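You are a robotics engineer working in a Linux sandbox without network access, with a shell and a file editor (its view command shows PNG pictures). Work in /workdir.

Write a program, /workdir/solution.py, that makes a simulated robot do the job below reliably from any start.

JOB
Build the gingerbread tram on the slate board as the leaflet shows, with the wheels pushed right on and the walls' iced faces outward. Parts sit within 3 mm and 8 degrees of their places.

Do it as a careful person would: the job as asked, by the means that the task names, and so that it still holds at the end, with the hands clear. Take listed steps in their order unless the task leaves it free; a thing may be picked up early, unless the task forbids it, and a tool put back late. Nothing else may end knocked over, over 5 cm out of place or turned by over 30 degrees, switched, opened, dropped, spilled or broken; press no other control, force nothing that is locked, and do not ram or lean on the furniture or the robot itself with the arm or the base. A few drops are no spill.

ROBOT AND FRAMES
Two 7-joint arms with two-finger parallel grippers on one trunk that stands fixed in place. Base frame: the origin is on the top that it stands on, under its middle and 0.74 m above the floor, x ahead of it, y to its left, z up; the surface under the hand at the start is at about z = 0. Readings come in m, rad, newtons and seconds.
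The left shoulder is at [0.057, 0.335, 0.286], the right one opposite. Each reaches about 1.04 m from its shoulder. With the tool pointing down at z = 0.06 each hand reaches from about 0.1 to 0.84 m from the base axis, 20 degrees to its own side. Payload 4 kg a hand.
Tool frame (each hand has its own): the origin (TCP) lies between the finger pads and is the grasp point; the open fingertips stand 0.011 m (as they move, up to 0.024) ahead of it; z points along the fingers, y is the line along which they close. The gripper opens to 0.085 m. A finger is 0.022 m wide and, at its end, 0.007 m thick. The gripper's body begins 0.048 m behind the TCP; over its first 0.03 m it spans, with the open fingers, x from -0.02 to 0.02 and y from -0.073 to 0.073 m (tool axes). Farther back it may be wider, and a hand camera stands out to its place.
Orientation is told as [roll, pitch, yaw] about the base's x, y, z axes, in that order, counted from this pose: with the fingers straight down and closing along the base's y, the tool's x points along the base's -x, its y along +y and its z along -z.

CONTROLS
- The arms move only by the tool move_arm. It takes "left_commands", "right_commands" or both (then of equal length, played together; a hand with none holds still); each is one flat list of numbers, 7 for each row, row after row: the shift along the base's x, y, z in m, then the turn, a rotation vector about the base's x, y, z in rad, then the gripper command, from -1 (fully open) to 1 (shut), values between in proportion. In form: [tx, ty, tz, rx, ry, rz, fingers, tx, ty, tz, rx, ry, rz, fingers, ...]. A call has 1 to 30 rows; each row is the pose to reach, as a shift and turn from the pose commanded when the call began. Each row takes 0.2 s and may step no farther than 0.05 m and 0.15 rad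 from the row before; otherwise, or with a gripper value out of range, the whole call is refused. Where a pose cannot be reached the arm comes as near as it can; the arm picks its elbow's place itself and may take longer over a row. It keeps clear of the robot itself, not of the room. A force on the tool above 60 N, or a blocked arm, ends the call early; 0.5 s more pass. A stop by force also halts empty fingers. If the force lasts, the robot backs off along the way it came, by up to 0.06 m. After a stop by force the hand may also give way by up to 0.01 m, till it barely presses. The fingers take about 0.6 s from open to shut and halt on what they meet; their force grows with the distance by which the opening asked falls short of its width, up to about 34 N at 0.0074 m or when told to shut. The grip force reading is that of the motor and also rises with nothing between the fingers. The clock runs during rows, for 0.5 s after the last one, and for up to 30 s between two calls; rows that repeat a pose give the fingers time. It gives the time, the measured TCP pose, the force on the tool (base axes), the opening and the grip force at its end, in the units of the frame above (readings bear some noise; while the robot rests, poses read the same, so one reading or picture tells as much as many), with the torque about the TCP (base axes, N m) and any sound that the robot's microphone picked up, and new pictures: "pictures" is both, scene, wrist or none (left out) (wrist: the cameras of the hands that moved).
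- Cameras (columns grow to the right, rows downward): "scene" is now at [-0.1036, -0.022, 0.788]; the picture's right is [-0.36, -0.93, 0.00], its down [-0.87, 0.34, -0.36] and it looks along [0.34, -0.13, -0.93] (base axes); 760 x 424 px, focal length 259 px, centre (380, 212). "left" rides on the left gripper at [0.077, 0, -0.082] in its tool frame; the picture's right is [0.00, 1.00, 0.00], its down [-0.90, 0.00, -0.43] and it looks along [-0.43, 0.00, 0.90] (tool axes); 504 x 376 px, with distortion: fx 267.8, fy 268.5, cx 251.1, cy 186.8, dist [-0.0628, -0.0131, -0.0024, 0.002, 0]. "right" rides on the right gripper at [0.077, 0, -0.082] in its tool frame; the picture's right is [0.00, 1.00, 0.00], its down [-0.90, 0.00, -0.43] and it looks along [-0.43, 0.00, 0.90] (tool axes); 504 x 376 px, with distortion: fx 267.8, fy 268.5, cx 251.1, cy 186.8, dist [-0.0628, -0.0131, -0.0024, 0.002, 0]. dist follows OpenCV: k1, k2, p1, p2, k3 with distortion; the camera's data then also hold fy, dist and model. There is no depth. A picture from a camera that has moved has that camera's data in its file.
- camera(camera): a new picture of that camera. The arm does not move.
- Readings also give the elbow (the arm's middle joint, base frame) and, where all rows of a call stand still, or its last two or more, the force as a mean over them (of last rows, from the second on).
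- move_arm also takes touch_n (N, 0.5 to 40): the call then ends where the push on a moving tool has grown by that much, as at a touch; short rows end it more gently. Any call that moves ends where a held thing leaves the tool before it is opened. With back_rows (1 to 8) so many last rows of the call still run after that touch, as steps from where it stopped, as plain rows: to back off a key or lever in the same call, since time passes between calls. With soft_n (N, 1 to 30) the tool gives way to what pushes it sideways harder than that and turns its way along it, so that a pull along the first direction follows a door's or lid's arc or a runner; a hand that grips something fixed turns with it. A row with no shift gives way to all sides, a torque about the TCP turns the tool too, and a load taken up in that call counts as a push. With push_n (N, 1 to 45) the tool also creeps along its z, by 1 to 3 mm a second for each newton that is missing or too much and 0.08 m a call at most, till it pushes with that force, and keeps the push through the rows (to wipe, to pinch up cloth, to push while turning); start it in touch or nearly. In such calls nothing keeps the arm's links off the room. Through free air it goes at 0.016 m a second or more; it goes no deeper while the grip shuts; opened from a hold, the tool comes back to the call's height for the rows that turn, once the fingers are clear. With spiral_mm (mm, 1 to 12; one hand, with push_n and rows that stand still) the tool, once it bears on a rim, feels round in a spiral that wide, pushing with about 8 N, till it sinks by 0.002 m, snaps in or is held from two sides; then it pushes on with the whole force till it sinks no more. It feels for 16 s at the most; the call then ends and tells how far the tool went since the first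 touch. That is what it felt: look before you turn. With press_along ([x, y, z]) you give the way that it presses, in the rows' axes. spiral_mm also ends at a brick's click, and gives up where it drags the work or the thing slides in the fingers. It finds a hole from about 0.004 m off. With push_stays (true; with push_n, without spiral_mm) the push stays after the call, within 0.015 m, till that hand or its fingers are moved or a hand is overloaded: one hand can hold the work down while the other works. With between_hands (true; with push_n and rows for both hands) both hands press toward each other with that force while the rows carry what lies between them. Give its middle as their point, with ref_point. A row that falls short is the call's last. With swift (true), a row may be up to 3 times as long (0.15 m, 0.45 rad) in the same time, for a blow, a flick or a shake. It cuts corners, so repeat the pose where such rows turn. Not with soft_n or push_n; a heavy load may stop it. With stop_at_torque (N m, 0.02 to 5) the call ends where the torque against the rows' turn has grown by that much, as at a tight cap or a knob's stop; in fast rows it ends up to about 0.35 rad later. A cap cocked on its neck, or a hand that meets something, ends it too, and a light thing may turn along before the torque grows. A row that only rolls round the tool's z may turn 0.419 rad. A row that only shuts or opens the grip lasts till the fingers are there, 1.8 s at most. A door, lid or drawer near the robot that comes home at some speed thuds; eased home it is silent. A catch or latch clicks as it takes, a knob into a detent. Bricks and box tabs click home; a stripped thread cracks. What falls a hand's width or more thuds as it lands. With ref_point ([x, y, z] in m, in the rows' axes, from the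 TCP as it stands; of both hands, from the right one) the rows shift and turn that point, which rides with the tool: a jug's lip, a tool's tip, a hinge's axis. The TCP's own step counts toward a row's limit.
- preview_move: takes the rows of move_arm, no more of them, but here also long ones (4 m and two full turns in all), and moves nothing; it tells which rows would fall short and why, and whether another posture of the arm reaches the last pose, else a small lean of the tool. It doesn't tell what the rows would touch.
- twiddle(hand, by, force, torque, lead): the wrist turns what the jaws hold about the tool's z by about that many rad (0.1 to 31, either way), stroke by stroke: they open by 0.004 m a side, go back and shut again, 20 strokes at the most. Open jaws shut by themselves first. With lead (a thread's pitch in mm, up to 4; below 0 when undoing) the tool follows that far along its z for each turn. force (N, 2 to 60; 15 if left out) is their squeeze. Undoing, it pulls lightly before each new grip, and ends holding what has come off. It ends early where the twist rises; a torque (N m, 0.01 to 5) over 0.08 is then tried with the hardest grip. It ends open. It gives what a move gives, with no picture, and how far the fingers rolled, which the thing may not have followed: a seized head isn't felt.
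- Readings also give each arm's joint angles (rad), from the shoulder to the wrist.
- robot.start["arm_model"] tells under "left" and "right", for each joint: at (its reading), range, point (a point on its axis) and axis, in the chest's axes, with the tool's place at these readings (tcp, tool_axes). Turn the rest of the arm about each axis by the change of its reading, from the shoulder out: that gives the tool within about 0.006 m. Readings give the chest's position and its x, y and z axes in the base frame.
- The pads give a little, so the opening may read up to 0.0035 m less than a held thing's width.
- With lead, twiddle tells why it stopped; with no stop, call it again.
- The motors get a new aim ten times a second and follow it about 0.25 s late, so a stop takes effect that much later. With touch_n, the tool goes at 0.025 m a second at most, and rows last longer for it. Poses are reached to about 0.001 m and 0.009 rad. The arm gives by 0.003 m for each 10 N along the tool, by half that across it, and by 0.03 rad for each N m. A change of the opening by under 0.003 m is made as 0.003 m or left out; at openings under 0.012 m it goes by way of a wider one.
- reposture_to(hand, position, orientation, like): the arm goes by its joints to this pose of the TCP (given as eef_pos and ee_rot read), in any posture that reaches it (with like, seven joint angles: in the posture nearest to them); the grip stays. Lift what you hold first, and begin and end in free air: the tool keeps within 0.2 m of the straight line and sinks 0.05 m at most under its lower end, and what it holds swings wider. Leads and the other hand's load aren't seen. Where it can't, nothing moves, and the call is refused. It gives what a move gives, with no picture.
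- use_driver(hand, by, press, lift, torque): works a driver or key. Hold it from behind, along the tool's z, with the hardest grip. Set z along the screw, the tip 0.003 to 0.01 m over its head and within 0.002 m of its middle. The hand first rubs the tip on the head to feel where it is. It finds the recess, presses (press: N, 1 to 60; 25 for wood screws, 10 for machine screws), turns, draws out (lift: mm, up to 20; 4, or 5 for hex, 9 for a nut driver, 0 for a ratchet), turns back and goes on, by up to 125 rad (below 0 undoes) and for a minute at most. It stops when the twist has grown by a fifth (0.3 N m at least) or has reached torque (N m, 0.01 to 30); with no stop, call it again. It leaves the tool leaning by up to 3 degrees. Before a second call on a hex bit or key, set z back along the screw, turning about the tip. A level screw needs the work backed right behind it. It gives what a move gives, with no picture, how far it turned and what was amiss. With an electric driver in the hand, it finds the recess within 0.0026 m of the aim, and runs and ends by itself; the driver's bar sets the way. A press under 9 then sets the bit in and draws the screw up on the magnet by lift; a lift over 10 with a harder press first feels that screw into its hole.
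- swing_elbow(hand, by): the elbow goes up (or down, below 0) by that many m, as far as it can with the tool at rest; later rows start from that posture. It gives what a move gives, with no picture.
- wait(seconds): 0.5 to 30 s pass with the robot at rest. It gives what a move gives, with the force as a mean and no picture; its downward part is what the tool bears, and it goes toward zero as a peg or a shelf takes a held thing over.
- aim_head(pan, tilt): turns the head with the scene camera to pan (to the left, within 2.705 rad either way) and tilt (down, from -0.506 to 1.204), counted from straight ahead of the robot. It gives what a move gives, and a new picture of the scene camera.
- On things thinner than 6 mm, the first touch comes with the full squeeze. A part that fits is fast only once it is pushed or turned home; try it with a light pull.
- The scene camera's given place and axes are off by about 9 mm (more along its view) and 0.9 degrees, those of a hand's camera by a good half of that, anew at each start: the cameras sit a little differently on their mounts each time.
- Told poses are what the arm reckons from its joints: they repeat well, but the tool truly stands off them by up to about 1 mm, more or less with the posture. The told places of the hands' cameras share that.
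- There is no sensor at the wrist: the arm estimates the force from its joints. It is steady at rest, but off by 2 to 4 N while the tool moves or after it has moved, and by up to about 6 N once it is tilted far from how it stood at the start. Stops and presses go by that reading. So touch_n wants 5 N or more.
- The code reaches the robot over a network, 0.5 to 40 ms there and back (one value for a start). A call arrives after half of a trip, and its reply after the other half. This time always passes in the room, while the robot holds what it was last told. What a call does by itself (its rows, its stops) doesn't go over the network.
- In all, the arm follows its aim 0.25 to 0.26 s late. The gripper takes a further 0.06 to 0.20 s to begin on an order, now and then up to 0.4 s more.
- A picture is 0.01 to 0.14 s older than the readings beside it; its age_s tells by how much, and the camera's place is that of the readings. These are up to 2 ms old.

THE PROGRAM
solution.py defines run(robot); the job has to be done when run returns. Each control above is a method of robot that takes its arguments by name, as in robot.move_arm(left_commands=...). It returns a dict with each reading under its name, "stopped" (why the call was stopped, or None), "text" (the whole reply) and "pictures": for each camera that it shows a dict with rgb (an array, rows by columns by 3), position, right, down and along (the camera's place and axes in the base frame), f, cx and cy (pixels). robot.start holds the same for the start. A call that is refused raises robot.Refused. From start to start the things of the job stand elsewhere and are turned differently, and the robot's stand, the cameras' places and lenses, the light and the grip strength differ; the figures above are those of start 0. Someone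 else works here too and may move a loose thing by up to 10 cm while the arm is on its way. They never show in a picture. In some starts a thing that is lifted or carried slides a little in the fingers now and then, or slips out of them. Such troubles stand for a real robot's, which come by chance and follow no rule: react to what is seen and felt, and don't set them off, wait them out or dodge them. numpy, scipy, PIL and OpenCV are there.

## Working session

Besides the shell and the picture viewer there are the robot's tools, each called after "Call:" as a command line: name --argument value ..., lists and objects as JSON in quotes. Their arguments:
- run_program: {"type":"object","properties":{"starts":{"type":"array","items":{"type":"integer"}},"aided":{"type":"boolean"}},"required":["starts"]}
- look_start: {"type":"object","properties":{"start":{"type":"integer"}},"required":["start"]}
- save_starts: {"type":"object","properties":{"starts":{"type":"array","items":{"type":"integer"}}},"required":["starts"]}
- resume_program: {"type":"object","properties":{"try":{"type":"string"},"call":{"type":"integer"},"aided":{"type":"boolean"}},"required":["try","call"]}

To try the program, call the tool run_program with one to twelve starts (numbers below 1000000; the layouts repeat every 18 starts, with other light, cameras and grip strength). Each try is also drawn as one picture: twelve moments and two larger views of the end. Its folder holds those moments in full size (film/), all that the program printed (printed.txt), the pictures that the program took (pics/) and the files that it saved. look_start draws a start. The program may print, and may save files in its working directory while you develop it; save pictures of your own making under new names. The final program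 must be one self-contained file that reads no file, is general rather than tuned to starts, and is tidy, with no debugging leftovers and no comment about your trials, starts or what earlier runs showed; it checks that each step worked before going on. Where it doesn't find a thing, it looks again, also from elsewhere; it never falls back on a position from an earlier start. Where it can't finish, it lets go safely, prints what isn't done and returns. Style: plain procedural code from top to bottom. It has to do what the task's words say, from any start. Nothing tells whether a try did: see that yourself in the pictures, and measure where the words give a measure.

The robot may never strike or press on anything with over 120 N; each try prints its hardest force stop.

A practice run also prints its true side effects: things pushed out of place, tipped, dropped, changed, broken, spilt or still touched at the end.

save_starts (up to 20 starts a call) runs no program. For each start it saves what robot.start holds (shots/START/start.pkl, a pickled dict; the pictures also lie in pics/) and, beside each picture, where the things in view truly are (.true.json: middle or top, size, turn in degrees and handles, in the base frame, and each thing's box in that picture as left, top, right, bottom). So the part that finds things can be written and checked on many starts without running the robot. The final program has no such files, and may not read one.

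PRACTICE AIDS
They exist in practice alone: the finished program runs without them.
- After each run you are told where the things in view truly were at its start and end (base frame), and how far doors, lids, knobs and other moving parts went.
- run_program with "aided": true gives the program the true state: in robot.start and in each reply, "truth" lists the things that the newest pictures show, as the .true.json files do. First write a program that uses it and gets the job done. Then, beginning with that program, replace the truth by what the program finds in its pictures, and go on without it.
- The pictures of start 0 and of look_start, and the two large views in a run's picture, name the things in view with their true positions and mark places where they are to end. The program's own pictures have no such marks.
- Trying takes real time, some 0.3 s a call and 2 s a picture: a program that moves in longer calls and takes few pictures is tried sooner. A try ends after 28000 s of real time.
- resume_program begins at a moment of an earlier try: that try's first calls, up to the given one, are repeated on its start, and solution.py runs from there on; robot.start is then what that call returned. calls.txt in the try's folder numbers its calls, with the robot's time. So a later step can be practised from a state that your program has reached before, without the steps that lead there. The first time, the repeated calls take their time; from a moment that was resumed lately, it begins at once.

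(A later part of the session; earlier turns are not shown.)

```bash
cd /workdir && ls && wc -l src/*.py dev/*.py && cat dev/build.sh
```

```text
__pycache__
dev
pics
runs
shots
solution.py
src
start0
tmp
  266 src/a_geom.py
   86 src/b_parts.py
  106 src/c_see.py
  139 src/d_move.py
  100 src/e_world.py
  211 src/f_build.py
   13 dev/aided_survey.py
   39 dev/base.py
    7 dev/crop.py
   87 dev/dims.py
   73 dev/dv.py
   12 dev/dv2.py
   38 dev/hooks.py
   16 dev/mont.py
   19 dev/off.py
   50 dev/parts_param.py
 1262 total
#!/bin/bash
# dev/build.sh [extra files] : concatenates src + dev hooks into solution.py
cd /workdir; cat src/[a-z]_*.py dev/hooks.py "$@" > solution.py; python -m py_compile solution.py && wc -l solution.py
```

```bash
cd /workdir && cat src/a_geom.py src/b_parts.py
```

```text
import itertools

import cv2
import numpy as np
from scipy.optimize import least_squares
from scipy.spatial.transform import Rotation

MM = 0.001


# ---------------------------------------------------------------- frames

def frame(x=0.0, y=0.0, z=0.0, yaw=0.0, pitch=0.0, roll=0.0):
    pose = np.eye(4)
    pose[:3, :3] = Rotation.from_euler('xyz', [roll, pitch, yaw]).as_matrix()
    pose[:3, 3] = x, y, z
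    return pose


def nudge(six):
    """The frame of a shift (three numbers) and a rotation vector (three more)."""
    pose = np.eye(4)
    pose[:3, :3] = cv2.Rodrigues(np.array(six[3:], float))[0]
    pose[:3, 3] = six[:3]
    return pose


def as_six(pose):
    return np.r_[pose[:3, 3], Rotation.from_matrix(pose[:3, :3]).as_rotvec()]


def inv(pose):
    return np.linalg.inv(pose)


def place(pose, points):
    return np.asarray(points) @ pose[:3, :3].T + pose[:3, 3]


def yaw_of(pose):
    return np.arctan2(pose[1, 0], pose[0, 0])


def wrap(angle, period=2 * np.pi):
    return (angle + period / 2) % period - period / 2


def norm(vectors):
    return np.linalg.norm(vectors, axis=-1)


# ---------------------------------------------------------------- solid models

COLOURS = {
    'table': (180, 180, 180), 'ginger': (162, 97, 52), 'wood': (183, 145, 97), 'red': (185, 50, 45),
    'chocolate': (80, 52, 38), 'icing': (225, 223, 216), 'slate': (64, 66, 70), 'yellow': (235, 175, 48),
    'blue': (118, 138, 168), 'hollow': (60, 48, 40), 'finger': (60, 60, 60)}
PAINTS = list(COLOURS)
PALETTE = np.array(list(COLOURS.values()), float)
PLANE_AXES = {'x': [1, 2, 0], 'y': [0, 2, 1], 'z': [0, 1, 2]}


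def rectangle(length, width, u=0.0, v=0.0, radius=0.0):
    if not radius:
        return [(u + a * length / 2, v + b * width / 2) for a, b in ((1, 1), (-1, 1), (-1, -1), (1, -1))]
    return [(cu + radius * np.cos(t), cv + radius * np.sin(t))
            for k, (cu, cv) in enumerate(rectangle(length - 2 * radius, width - 2 * radius, u, v))
            for t in np.linspace(k, k + 1, 5) * np.pi / 2]


def circle(diameter, u=0.0, v=0.0):
    turns = np.arange(24) * np.pi / 12
    return np.c_[u + diameter / 2 * np.cos(turns), v + diameter / 2 * np.sin(turns)]


def mirrored(half):
    return list(half) + [(-u, v) for u, v in reversed(half)]


def prism(paint, outline, axis, low, high):
    """An outline (mm) in the plane of the two other axes, drawn out along one axis."""
    start = np.array(outline, float) * MM
    if np.sum(start[:, 0] * np.roll(start[:, 1], -1) - start[:, 1] * np.roll(start[:, 0], -1)) < 0:
        start = start[::-1]
    side = np.roll(start, -1, 0) - start
    low, high = sorted((low * MM, high * MM))
    return {'paint': PAINTS.index(paint), 'axes': PLANE_AXES[axis], 'start': start, 'side': side,
            'out': np.c_[side[:, 1], -side[:, 0]] / norm(side)[:, None],
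            'low': np.r_[start.min(0), low], 'high': np.r_[start.max(0), high]}


def model(*prisms, spacing=1.3 * MM):
    """A solid, with points along its edges: place, direction and the normals of the two faces that meet there."""
    edges = []
    for p in prisms:
        low, high = p['low'][2], p['high'][2]
        back = np.argsort(p['axes'])
        for k, (start, side, out) in enumerate(zip(p['start'], p['side'], p['out'])):
            lines = [([*start, low], [*side, 0], [0, 0, -1]), ([*start, high], [*side, 0], [0, 0, 1]),
                     ([*start, low], [0, 0, high - low], [*p['out'][k - 1], 0])]
            for begin, span, other in lines[:3 if high - low > 2 * MM else 2]:
                count = max(1, int(norm(span) / spacing))
                edges += [np.array([np.add(begin, np.multiply(span, (i + 0.5) / count)), span / norm(span),
                                    [*out, 0], other])[:, back] for i in range(count)]
    edges = np.array(edges)
    return {'prisms': prisms, 'edges': edges, 'low': edges[:, 0].min(0), 'high': edges[:, 0].max(0)}


def crosses_box(eye, rays, low, high):
    a, b = (low - eye) / rays, (high - eye) / rays
    return np.maximum(np.minimum(a, b).max(1), 0) <= np.maximum(a, b).min(1) + 1e-6


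def hit_prism(p, eye, rays):
    """Depth and face normal where rays meet a prism, all in the prism's own axes."""
    depth, normal = np.full(len(rays), np.inf), np.zeros((len(rays), 3))
    front = np.sum((eye[:2] - p['start']) * p['out'], 1) > 0
    if front.any():
        start, side, out = p['start'][front], p['side'][front], p['out'][front]
        t = np.sum((start - eye[:2]) * out, 1) / np.minimum(rays[:, :2] @ out.T, -1e-9)
        along = (np.sum((eye[:2] - start) * side, 1) + t * (rays[:, :2] @ side.T)) / np.sum(side ** 2, 1)
        height = eye[2] + t * rays[:, 2:]
        t[(along < 0) | (along > 1) | (height < p['low'][2]) | (height > p['high'][2])] = np.inf
        depth, normal[:, :2] = t.min(1), out[t.argmin(1)]
    cap = np.clip(eye[2], p['low'][2], p['high'][2])
    t = (cap - eye[2]) / rays[:, 2]
    u, v = (eye[k] + t[:, None] * rays[:, k:k + 1] - p['start'][:, k] for k in (0, 1))
    crossed = ((v < 0) != (v < p['side'][:, 1])) & ((v * p['side'][:, 0] > u * p['side'][:, 1]) == (p['side'][:, 1] > 0))
    inside = (crossed.sum(1) % 2 == 1) & (t > 0)
    depth[inside], normal[inside] = t[inside], (0, 0, np.sign(eye[2] - cap))
    return depth, normal


def cast(bodies, eye, rays):
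    """Depth, paint and shade of what rays meet first among the bodies, each a (model, pose)."""
    depth, paint, shade = np.full(len(rays), np.inf), np.zeros(len(rays), int), np.ones(len(rays))
    for solid, pose in bodies:
        own_eye, own_rays = place(inv(pose), eye), rays @ pose[:3, :3] + 1e-12
        near = np.flatnonzero(crosses_box(own_eye, own_rays, solid['low'], solid['high']))
        for p in solid['prisms'] if len(near) else ():
            axes = p['axes']
            some = near[crosses_box(own_eye[axes], own_rays[near][:, axes], p['low'], p['high'])]
            if len(some):
                t, normal = hit_prism(p, own_eye[axes], own_rays[some][:, axes])
                first = t < depth[some]
                some = some[first]
                depth[some], paint[some] = t[first], p['paint']
                shade[some] = 0.65 + 0.35 * (normal[first] @ pose[2, axes]).clip(0, 1)
    return depth, paint, shade


# ---------------------------------------------------------------- pictures

def project(view, points, camera=None):
    local = place(inv(view['camera'] if camera is None else camera), points)
    x, y = (local[..., k] / np.maximum(local[..., 2], 0.005) for k in (0, 1))
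    k1, k2, p1, p2 = view['dist'][:4]
    r2 = np.minimum(x * x + y * y, 2.0)
    radial = 1 + k1 * r2 + k2 * r2 * r2
    x, y = x * radial + 2 * p1 * x * y + p2 * (r2 + 2 * x * x), y * radial + p1 * (r2 + 2 * y * y) + 2 * p2 * x * y
    lens = view['lens']
    return np.stack([x * lens[0, 0] + lens[0, 2], y * lens[1, 1] + lens[1, 2]], -1)


def rays_through(view, pixels):
    flat = cv2.undistortPoints(np.array(pixels, float).reshape(-1, 1, 2), view['lens'], view['dist'])[:, 0]
    return np.c_[flat, np.ones(len(flat))] @ view['camera'][:3, :3].T


def within(view, pixels, margin=0):
    rows, columns = view['rgb'].shape[:2]
    return np.all((pixels >= margin) & (pixels <= (columns - 1 - margin, rows - 1 - margin)), -1)


def sample(image, pixels):
    pixels = pixels.astype(np.float32)
    return cv2.remap(image, pixels[..., 0], pixels[..., 1], cv2.INTER_CUBIC, borderMode=cv2.BORDER_REPLICATE)


def tones(rgb):
    """Brightness and two hue figures, scaled so that one is a usual stray within a paint."""
    r, g, b = np.moveaxis(np.log(np.maximum(rgb, 0) + 14), -1, 0)
    return np.stack([(r + g + b) / 3 / 0.45, (r - g) / 0.13, (g - b) / 0.2], -1)


def white_balanced(rgb):
    """The picture scaled so that the bright, nearly grey table top has its nominal colour."""
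    rgb = rgb.astype(np.float32)
    some = rgb[::4, ::4].reshape(-1, 3) + 1
    grey = some[(some.max(1) < 1.45 * some.min(1)) & (some[:, 1] < 1.07 * some[:, 0])]
    grey = grey[grey.sum(1) >= 0.6 * np.percentile(grey.sum(1), 95)] if len(grey) else some
    unclipped = grey[grey.max(1) < 250]
    hue = np.median((unclipped / unclipped.mean(1, keepdims=True)) if len(unclipped) else np.ones((1, 3)), 0)
    return (rgb * PALETTE[0] / (hue * np.median(grey))).astype(np.float32)


def match_edges(view, solid, pose, others, reach):
    """Finds the solid's visible edges in the picture, within reach (px) of where the pose puts them."""
    eye = view['camera'][:3, 3]
    edges = solid['edges']
    sight = place(inv(pose), eye) - edges[:, 0]
    facing = np.einsum('nkj,nj->nk', edges[:, 2:], sight) > 0
    rim = facing[:, 0] != facing[:, 1]
    crease = facing.all(1) & (np.abs((edges[:, 2] - edges[:, 3]) @ pose[2, :3]) > 0.7)
    points = place(pose, edges[:, 0])
    pixels = project(view, points)
    step = project(view, points + MM * edges[:, 1] @ pose[:3, :3].T) - pixels
    density = np.minimum(norm(step) * 1.3 / 2.5, 1) * (rim | crease) * within(view, pixels, 4)
    keep = np.flatnonzero(np.diff(np.floor(np.cumsum(np.r_[0, density]))) > 0)
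    found = {'points': np.zeros((0, 3)), 'normal': np.zeros((0, 2)), 'offset': np.zeros(0), 'weight': np.zeros(0),
             'contrast': np.zeros(0), 'expected': 0}
    if not len(keep):
        return found
    points, pixels = points[keep], pixels[keep]
    normal = step[keep, ::-1] * (1, -1) / norm(step[keep])[:, None]
    beside = [rays_through(view, pixels + k * normal) for k in (-2.4, -0.6, 0.6, 2.4)]
    depth, paint, shade = (a.reshape(5, -1) for a in cast([(solid, pose), *others], eye, np.vstack([points - eye, *beside])))
    colour = PALETTE[paint] * shade[..., None]
    usable = (((1 - depth[0]) * norm(points - eye) < 0.6 * MM) & (paint[1:] < PAINTS.index('finger')).all(0)
              & (paint[1] == paint[2]) & (paint[3] == paint[4]) & (norm(colour[3] - colour[2]) > 35)
              & (crease[keep] | (paint[2] != paint[3])))
    if not usable.any():
        return found
    same_paint = (paint[2] == paint[3])[usable]
    keep, pixels, normal, before, after = keep[usable], pixels[usable], normal[usable], colour[2, usable], colour[3, usable]

    shifts = np.arange(-reach - 2.5, reach + 2.6, 0.5)
    line = pixels[:, None] + shifts[:, None] * normal[:, None]
    profile = sum(sample(view['rgb'], line + k * normal[:, None, ::-1] * (1, -1)) for k in (-1, 0, 1)) / 3
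    change = (profile[:, 3:-1] - profile[:, 1:-3] + profile[:, 4:] - profile[:, :-4]) / 3
    slope = np.einsum('nsc,nc->ns', change, (after - before) / norm(after - before)[:, None])
    seen = tones(profile)
    unlike = [np.sum((seen[:, part] - tones(side)[:, None]) ** 2, -1)
              for part, side in ((slice(1, -9), before), (slice(9, -1), after))]
    middle, left, right = slope[:, 3:-3], slope[:, 2:-4], slope[:, 4:-2]
    peak = (middle >= left) & (middle > right) & (middle > 4)
    score = peak * np.sqrt(np.abs(middle)) * np.exp(-0.5 * (shifts[5:-5] / (reach + 1)) ** 2)
    likeness = 1 / (1 + unlike[0] / 5) / (1 + unlike[1] / 5)
    best = np.arange(len(score)), (score * likeness).argmax(1)
    good = peak[best] & (likeness[best] > 0.06)
    exact = shifts[5:-5][best[1]] + 0.25 * (left - right)[best] / np.minimum((left + right - 2 * middle)[best], -1e-6)
    weight = np.minimum(middle[best] / 18, 1) * np.minimum(likeness[best] / 0.25, 1) * np.where(same_paint, 0.5, 1)
    dark, light = (profile.sum(-1)[best[0], best[1] + k] + 1 for k in (1, 9))
    return {'points': edges[keep[good], 0], 'normal': normal[good], 'weight': weight[good],
            'contrast': ((light - dark) / (light + dark))[good],
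            'offset': (np.sum(pixels * normal, 1) + exact)[good], 'expected': len(keep)}


def misfit(view, found, pose, camera=None):
    """How far (px) the pose puts each matched edge point off its edge in the picture."""
    return np.sum(project(view, place(pose, found['points']), camera) * found['normal'], 1) - found['offset']


def solve(errors, weight, start, spread, tolerance):
    """Robust least squares on errors(x) in px, with x drawn toward zero by its spread. Gives x and its covariance."""
    x = start.copy()
    for _ in range(2):
        now = errors(x)
        slopes = np.array([(errors(x + 1e-6 * e) - now) / 1e-6 for e in np.eye(len(x))]).T * spread
        step = np.zeros(len(x))
        for k in range(8):
            trust = (weight / 0.6 / (1 + ((now + slopes @ step) / (tolerance * (1 + 2 * 0.6 ** k))) ** 2)) ** 2
            normal = slopes.T @ (slopes * trust[:, None]) + np.eye(len(x))
            step = -np.linalg.solve(normal, slopes.T @ (trust * now) + x / spread)
        x = x + step * spread
    return x, np.linalg.inv(normal) * np.outer(spread, spread)


# ---------------------------------------------------------------- the kit (mm)

def band(width, low, high, u=0.0):
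    return rectangle(width, high - low, u, (low + high) / 2)


def at(x=0.0, y=0.0, z=0.0, yaw=0.0, pitch=0.0, roll=0.0):
    """A frame given in mm and degrees."""
    return frame(x * MM, y * MM, z * MM, *np.radians([yaw, pitch, roll]))


BOTH = (1, -1)
BOARD = model(
    prism('slate', rectangle(230, 129.8), 'z', 0, 13.9),
    prism('ginger', rectangle(110.2, 27.7), 'z', 13.9, 45.9),
    *[prism('icing', rectangle(218, 3.2, 0, s * 20.1), 'z', 13.9, 14.9) for s in BOTH],
    *[prism('icing', circle(5.9, s * 32.2, 31.5), 'y', -28.9, 28.9) for s in BOTH],
    *[prism('icing', circle(6, s * 32.2), 'z', 45.9, 58.3) for s in BOTH])
WHEEL = model(
    prism('chocolate', circle(28), 'y', -5, 5),
    *[prism('icing', circle(21), 'y', s * 5, s * 5.3) for s in BOTH],
    *[prism('chocolate', circle(15.6), 'y', s * 5, s * 5.32) for s in BOTH])
FLOOR = model(
    prism('ginger', rectangle(176, 54, radius=8), 'z', 0, 10),
    prism('red', rectangle(39.7, 23.8, radius=3), 'z', 10, 22.8),
    *[prism('hollow', circle(6.4, s * 32.1), 'z', 10, 10.02) for s in BOTH],
    *[prism('hollow', rectangle(6.3, 24.4, s * 70.1), 'z', 10, 10.02) for s in BOTH])
END_WALL = model(
    prism('ginger', mirrored([(12, -14), (12, 0), (37, 0), (37, 59.8), (26.6, 59.8), (26.6, 30), (19.5, 30),
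                              (19.5, 59.8), (12, 59.8), (12, 75.8)]), 'y', -3, 3),
    prism('icing', band(35.7, 29, 57), 'y', 3, 3.2),
    prism('blue', band(28.2, 33.2, 53.2), 'y', 3, 3.22),
    prism('yellow', band(35.7, 2.3, 29), 'y', 3, 3.2))
SIDE_WALL = model(
    prism('ginger', mirrored([(66.5, 0), (66.5, 30), (73.6, 30), (73.6, 0), (84, 0), (84, 59.8)]), 'y', -3, 3),
    prism('icing', band(129, 29.5, 57), 'y', 3, 3.2),
    *[prism('blue', band(15.7, 33.6, 53.2, k * 20.67), 'y', 3, 3.22) for k in np.arange(6) - 2.5],
    prism('yellow', band(129, 2.3, 29.5), 'y', 3, 3.2))
ROOF = model(
    prism('ginger', rectangle(176, 56, radius=8), 'z', 0, 6),
    prism('icing', rectangle(96.4, 30.4, radius=8), 'z', 6, 20),
    prism('hollow', rectangle(16.4, 6.5), 'z', 20, 20.02),
    *[prism('icing', rectangle(116.2, 7.2, 0, s * 21.5), 'z', 6, 6.3) for s in BOTH],
    *[prism('hollow', rectangle(6.8, 24.9, s * 70.1), 'z', 6, 6.02) for s in BOTH])
SIGN = model(prism('red', rectangle(34, 15), 'z', 0, 18))
PANTOGRAPH = model(
    prism('chocolate', mirrored([(8, -13), (8, 0), (10.5, 0), (25, 19), (9, 38)]), 'y', -2.9, 2.9),
    *[prism('icing', [(14.8, 19), (0, 31.4), (-14.8, 19), (0, 6.6)], 'y', s * 2.9, s * 3.1) for s in BOTH])


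def holder(length, width, height):
    return model(prism('wood', rectangle(length, width), 'z', 0, height))


# Things that stand on the table, each with the parts that it holds at first.
STANDING = {
    'board': (BOARD, {}), 'floor': (FLOOR, {}), 'roof': (ROOF, {}),
    'side wall holder': (holder(190, 84, 20), {'side wall 1': (SIDE_WALL, at(0, 26, 6)),
                                               'side wall 2': (SIDE_WALL, at(0, -26, 6))}),
    'end wall holder': (holder(200, 44, 22), {'end wall 1': (END_WALL, at(60, 0, 22)),
                                              'end wall 2': (END_WALL, at(-60, 0, 22))}),
    'wheel holder': (holder(130, 84, 12), {f'wheel {k + 1}': (WHEEL, at(x, y, 19.5))
                                           for k, (x, y) in enumerate(rectangle(70, 50))}),
    'pantograph holder': (holder(56, 44, 20), {'pantograph': (PANTOGRAPH, at(0, 0, 20))}),
    'sign 1': (SIGN, {}), 'sign 2': (SIGN, {})}

# The head's post and the two arms' feet, with the room that the robot leaves around them.
ROBOT_POSTS = model(prism('finger', circle(90), 'z', 0, 700),
                    *[prism('finger', circle(140, 60, s * 330), 'z', 0, 700) for s in BOTH], spacing=1)
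DOWN = np.diag([-1.0, 1.0, -1.0, 1.0])


def fingertip_lead(width):
    """How far the fingertips stand ahead of the TCP at this opening."""
    return 0.024 - 0.013 * (min(max(width, 0), 0.085) / 0.085) ** 2.3


def gripper(width):
    """The fingers and their links in the tool frame, for what they hide from the hand's camera."""
    gap, tip = width / 2 / MM, fingertip_lead(width) / MM
    pad = [(gap - 0.6, tip + 0.8), (gap + 7.2, tip + 0.8), (gap + 14.5, tip - 8), (gap + 15, tip - 39), (gap - 0.6, tip - 39)]
    links = [(gap - 0.6, tip - 36), (gap + 18, tip - 30), (gap + 36, tip - 37), (78, -70), (0, -70), (0, -50)]
    return model(*[prism('finger', [(s * y, z) for y, z in outline], 'x', -half, half)
                   for s in BOTH for outline, half in ((pad, 11.8), (links, 16))], spacing=1)
```

```bash
cd /workdir && cat src/c_see.py src/d_move.py
```

```text
# ---------------------------------------------------------------- finding things in a picture

def make_view(picture, mount):
    u, _, v = np.linalg.svd(np.c_[picture['right'], picture['down'], picture['along']])
    told = np.eye(4)
    told[:3, :3], told[:3, 3] = u @ v, picture['position']
    lens = np.array([[picture['f'], 0, picture['cx']], [0, picture.get('fy', picture['f']), picture['cy']], [0, 0, 1]])
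    return {'rgb': white_balanced(picture['rgb']), 'told': told, 'camera': told @ mount, 'lens': lens,
            'dist': np.array(picture.get('dist', np.zeros(5)), float), 'hidden': []}


def paint_shares(view):
    """For each pixel, how likely it shows each paint."""
    if 'shares' not in view:
        seen = tones(view['rgb'])
        odds = np.stack([np.exp(-0.35 * np.sum((seen - tone) ** 2, -1)) + 1e-9
                         for tone in tones(PALETTE[:PAINTS.index('hollow')] * 0.85).astype(np.float32)], -1)
        odds[..., 0] += odds[..., PAINTS.index('icing')]
        odds[..., PAINTS.index('icing')] = 0
        view['shares'] = odds / (odds.sum(-1, keepdims=True) + 0.003)
    return view['shares']


def level_grid(centre, half, step):
    ticks = np.arange(-half, half + 1) * step
    return np.stack([*np.meshgrid(centre[0] + ticks, centre[1] + ticks), np.full((len(ticks),) * 2, centre[2])], -1)


def moved(bodies, pose):
    return [(solid, pose @ own) for solid, own in bodies]


def corners(bodies):
    return np.vstack([place(pose, np.stack(np.meshgrid(*zip(solid['low'], solid['high'])), -1).reshape(-1, 3))
                      for solid, pose in bodies])


def search(view, bodies, centre, radius, yaws):
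    """Slides and turns a coloured drawing of the bodies over the table around centre. Gives (score, pose) by rank."""
    eye, box = view['camera'][:3, 3], corners(bodies)
    height = np.ptp(box[:, 2])
    middle = np.array([centre[0], centre[1], box[:, 2].max() - height / 2])
    size = norm(box[:, :2]).max() + height / 2 * min(norm(middle[:2] - eye[:2]) / (eye[2] - middle[2]), 2)
    step = max(size / 26, 1.5 * MM)
    half, slack = int(size / step) + 4, int(radius / step) + 1
    window = level_grid(middle, half + slack, step)
    pixels = project(view, window)
    blind = ~within(view, pixels) | np.isfinite(cast(view['hidden'], eye, window.reshape(-1, 3) - eye)[0]).reshape(window.shape[:2])
    shares = paint_shares(view)[tuple(np.where(blind[..., None], 0, pixels + 0.5).astype(int).T[::-1])].transpose(1, 0, 2)
    shares[blind] = 0.35
    rays = level_grid(middle, half, step).reshape(-1, 3) - eye
    results = []
    for yaw in yaws:
        depth, paint, _ = (a.reshape(2 * half + 1, -1) for a in cast(moved(bodies, frame(*middle[:2], 0, yaw)), eye, rays))
        inside = np.isfinite(depth)
        paint[paint == PAINTS.index('icing')] = 0
        masks = {k: (inside & (paint == k)).astype(np.float32) for k in set(paint[inside]) if k < PAINTS.index('hollow')}
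        main = max(masks, key=lambda k: masks[k].sum() * (k > 0))
        if shares[..., main][~blind].sum() < 0.15 * masks[main].sum():
            return []
        around = cv2.dilate(inside.astype(np.float32), np.ones((7, 7))) - inside
        terms = [(shares[..., k], mask) for k, mask in masks.items()]
        terms.append((np.where(blind, 0.35, 0.5 + 0.5 * shares[..., 0] - 0.5 * shares[..., main]), around))
        score = sum(cv2.matchTemplate(np.ascontiguousarray(share, np.float32), mask.astype(np.float32), cv2.TM_CCORR)
                    / mask.sum() ** 0.5 for share, mask in terms) / sum(mask.sum() ** 0.5 for _, mask in terms)
        peaks = np.argwhere(score == cv2.dilate(score, np.ones((9, 9))))
        for row, column in sorted(peaks, key=lambda p: -score[tuple(p)])[:3]:
            results.append((score[row, column], frame(*window[row + half, column + half, :2], 0, yaw)))
    return sorted(results, key=lambda result: -result[0])


def search_table(view, bodies, period):
    """The same over the whole table; one result for each spot."""
    yaws = np.arange(0, period, np.radians(12))
    results = [result for x in np.arange(0.08, 0.6, 0.16) for y in np.arange(-0.48, 0.5, 0.16)
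               for result in search(view, bodies, (x, y), 0.085, yaws)]
    spots = []
    for score, pose in sorted(results, key=lambda result: -result[0]):
        if len(spots) < 6 and all(norm(pose[:2, 3] - other[:2, 3]) > 0.025 for _, other in spots):
            spots.append((score, pose))
    return spots


def refine(views, bodies, guess, spread, others=(), reaches=(6, 3, 2)):
    """Fits the pose of a rigid group of bodies to the edges in the views.

    spread says how far the pose may be from the guess: three shifts and three turns, in its own axes.
    Gives the pose, the share of the expected edge points that agree with it, and their number."""
    x, spread = np.zeros(6), np.array(spread, float)
    for reach in reaches:
        group = moved(bodies, guess @ nudge(x))
        matches = [(view, own, match_edges(view, *group[k], [*group[:k], *group[k + 1:], *others, *view['hidden']], reach))
                   for view in views for k, (_, own) in enumerate(bodies)]

        def errors(six):
            pose = guess @ nudge(six)
            return np.concatenate([misfit(view, found, pose @ own) for view, own, found in matches])

        weight = np.concatenate([found['weight'] for _, _, found in matches])
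        x, covariance = solve(errors, weight, x, spread, max(reach / 3, 0.6))
    agreeing = int(np.sum(np.abs(errors(x)) < 1.0))
    expected = sum(found['expected'] for _, _, found in matches)
    return {'pose': guess @ nudge(x), 'share': agreeing / max(expected, 1), 'count': agreeing,
            'doubt': np.sqrt(np.diag(covariance))}


# ---------------------------------------------------------------- the arms

HANDS = ('left', 'right')
SIDE = {'left': 1, 'right': -1}
UP = np.array([0.0, 0.0, 1.0])
TRAVEL_HEIGHT = 0.27
FULLY_OPEN = 0.085
NOW = {}
AIM = {}
OPENING = {hand: FULLY_OPEN for hand in HANDS}
MOUNT = {camera: np.eye(4) for camera in (*HANDS, 'scene')}


class Trouble(Exception):
    """A step has not worked."""


def call(control, **arguments):
    NOW.update(getattr(NOW['robot'], control)(**arguments))
    return NOW['stopped']


def tool(hand):
    roll, pitch, yaw = NOW[hand + '_ee_rot']
    return frame(*NOW[hand + '_eef_pos'], yaw, pitch, roll) @ DOWN


def shifted(pose, shift):
    return frame(*shift) @ pose


def way_between(start, goal):
    """Shift and rotation vector from one pose to another, in the base's axes."""
    return np.r_[goal[:3, 3] - start[:3, 3], Rotation.from_matrix(goal[:3, :3] @ start[:3, :3].T).as_rotvec()]


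def arm_at(hand, joints):
    """The places of the joints and the pose of the tool at these joint angles."""
    arm = NOW['arm_model'][hand]
    pose, points = frame(*NOW['chest position']), []
    for angle, rest, point, axis in zip(joints, arm['at'], arm['point'], arm['axis']):
        turn = nudge([0, 0, 0, *np.multiply(axis, angle - rest)])
        turn[:3, 3] = point - turn[:3, :3] @ point
        points.append(place(pose, point))
        pose = pose @ turn
    end = frame(*arm['tcp'])
    end[:3, :3] = np.transpose(arm['tool_axes'])
    return np.array(points), pose @ end


def posture(hand, goal):
    """Joint angles for a tool pose, elbow up and away from the joints' ends, and how awkward they are (over 1: no use)."""
    arm = NOW['arm_model'][hand]
    limits = np.transpose(arm['range']) + np.outer(BOTH, [0.2, 0.1, 0.2, 0.07, 0.2, 0.1, 0.25])
    x, y = goal[:2, 3] - 0.3 * goal[:2, 2] - arm['point'][0][:2]
    bearing = SIDE[hand] * np.arctan2(y, x)
    seed = [-bearing, 0.6, 0, 1.6, 0, 0.9, wrap(np.pi + bearing - SIDE[hand] * yaw_of(goal @ DOWN))]

    def faults(joints):
        return np.r_[way_between(arm_at(hand, joints)[1], goal) * ([400] * 3 + [150] * 3), 0.4 * joints[[2, 4]]]

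    best = least_squares(faults, np.clip(seed, limits[0] + 0.01, limits[1] - 0.01), bounds=limits, max_nfev=25, ftol=1e-3)
    points = arm_at(hand, best.x)[0]
    links = np.vstack([np.linspace(points[3], points[5], 12), np.linspace(points[5], goal[:3, 3] - 0.08 * goal[:3, 2], 8)])
    return best.x, norm(best.fun) + max(0, 0.13 - norm(links[:, :2] + np.outer(links[:, 2], [0.08, 0])).min()) * 40


def rows_through(hand, goals, step):
    """Rows from the commanded pose straight through the goals, with one more to come to rest."""
    ways = [np.zeros(6)]
    for goal in goals:
        way = way_between(AIM[hand], goal)
        count = max(norm((way - ways[-1])[:3]) / step, norm((way - ways[-1])[3:]) / 0.13)
        ways += list(np.linspace(ways[-1], way, int(min(count, 28 // len(goals) - 1)) + 2)[1:])
    fingers = 1 - 2 * OPENING[hand] / FULLY_OPEN
    return {hand + '_commands': [float(value) for way in ways[1:] + ways[-1:] for value in (*way, fingers)]}


def move(hand, *goals, step=0.04, **options):
    """Moves the tool and keeps track of the commanded pose. Gives the reason for a stop, if any."""
    start, line = AIM[hand], (goals[-1] - AIM[hand])[:3, 3]
    stopped = call('move_arm', **rows_through(hand, goals, step), **options)
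    AIM[hand] = goals[-1]
    if stopped and 'touch_n' in options:
        AIM[hand] = shifted(goals[-1], line * ((tool(hand) - start)[:3, 3] @ line / (line @ line) - 1))
    if norm((tool(hand) - AIM[hand])[:3, 3]) > (3 * MM if stopped else 15 * MM):
        AIM[hand] = tool(hand)
    return stopped


def go(hand, *goals, **options):
    """A move through free air that has to arrive."""
    stopped = move(hand, *goals, **options)
    left = way_between(tool(hand), goals[-1])
    if stopped or norm(left[:3]) > 3 * MM or norm(left[3:]) > 0.04:
        raise Trouble(stopped or 'a pose was not reached')


def set_fingers(hand, opening):
    OPENING[hand] = np.clip(opening, 0, FULLY_OPEN)
    move(hand, AIM[hand])
    return NOW[hand + '_grip_width']


def raised(pose, height):
    return shifted(pose, UP * max(height - pose[2, 3], 0))


def swing(hand, goal):
    """Goes up, and by the joints over to above the goal."""
    if tool(hand)[2, 3] < TRAVEL_HEIGHT - 0.02:
        move(hand, raised(AIM[hand], TRAVEL_HEIGHT))
    above = raised(goal, TRAVEL_HEIGHT)
    try:
        stopped = call('reposture_to', hand=hand, position=above[:3, 3].tolist(), like=posture(hand, goal)[0].tolist(),
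                       orientation=Rotation.from_matrix((above @ DOWN)[:3, :3]).as_euler('xyz').tolist())
    except NOW['robot'].Refused as refusal:
        raise Trouble(str(refusal))
    AIM[hand] = tool(hand) if stopped else above
    if stopped:
        raise Trouble(stopped)


def park(hand):
    spot = frame(0.25, SIDE[hand] * 0.6, 0.36, -SIDE[hand] * 1.2) @ DOWN
    if norm(tool(hand)[:3, 3] - spot[:3, 3]) > 0.03:
        swing(hand, spot)


def travel(hand, goal, *later):
    """Takes the hand to the goal, in a posture from which it can go on to the later poses."""
    park(HANDS[hand == 'left'])
    swing(hand, goal)
    preview = NOW['robot'].preview_move(**rows_through(hand, (goal, *later), 0.1))['text']
    if 'fall short' in preview:
        raise Trouble(preview)
    go(hand, goal)
```

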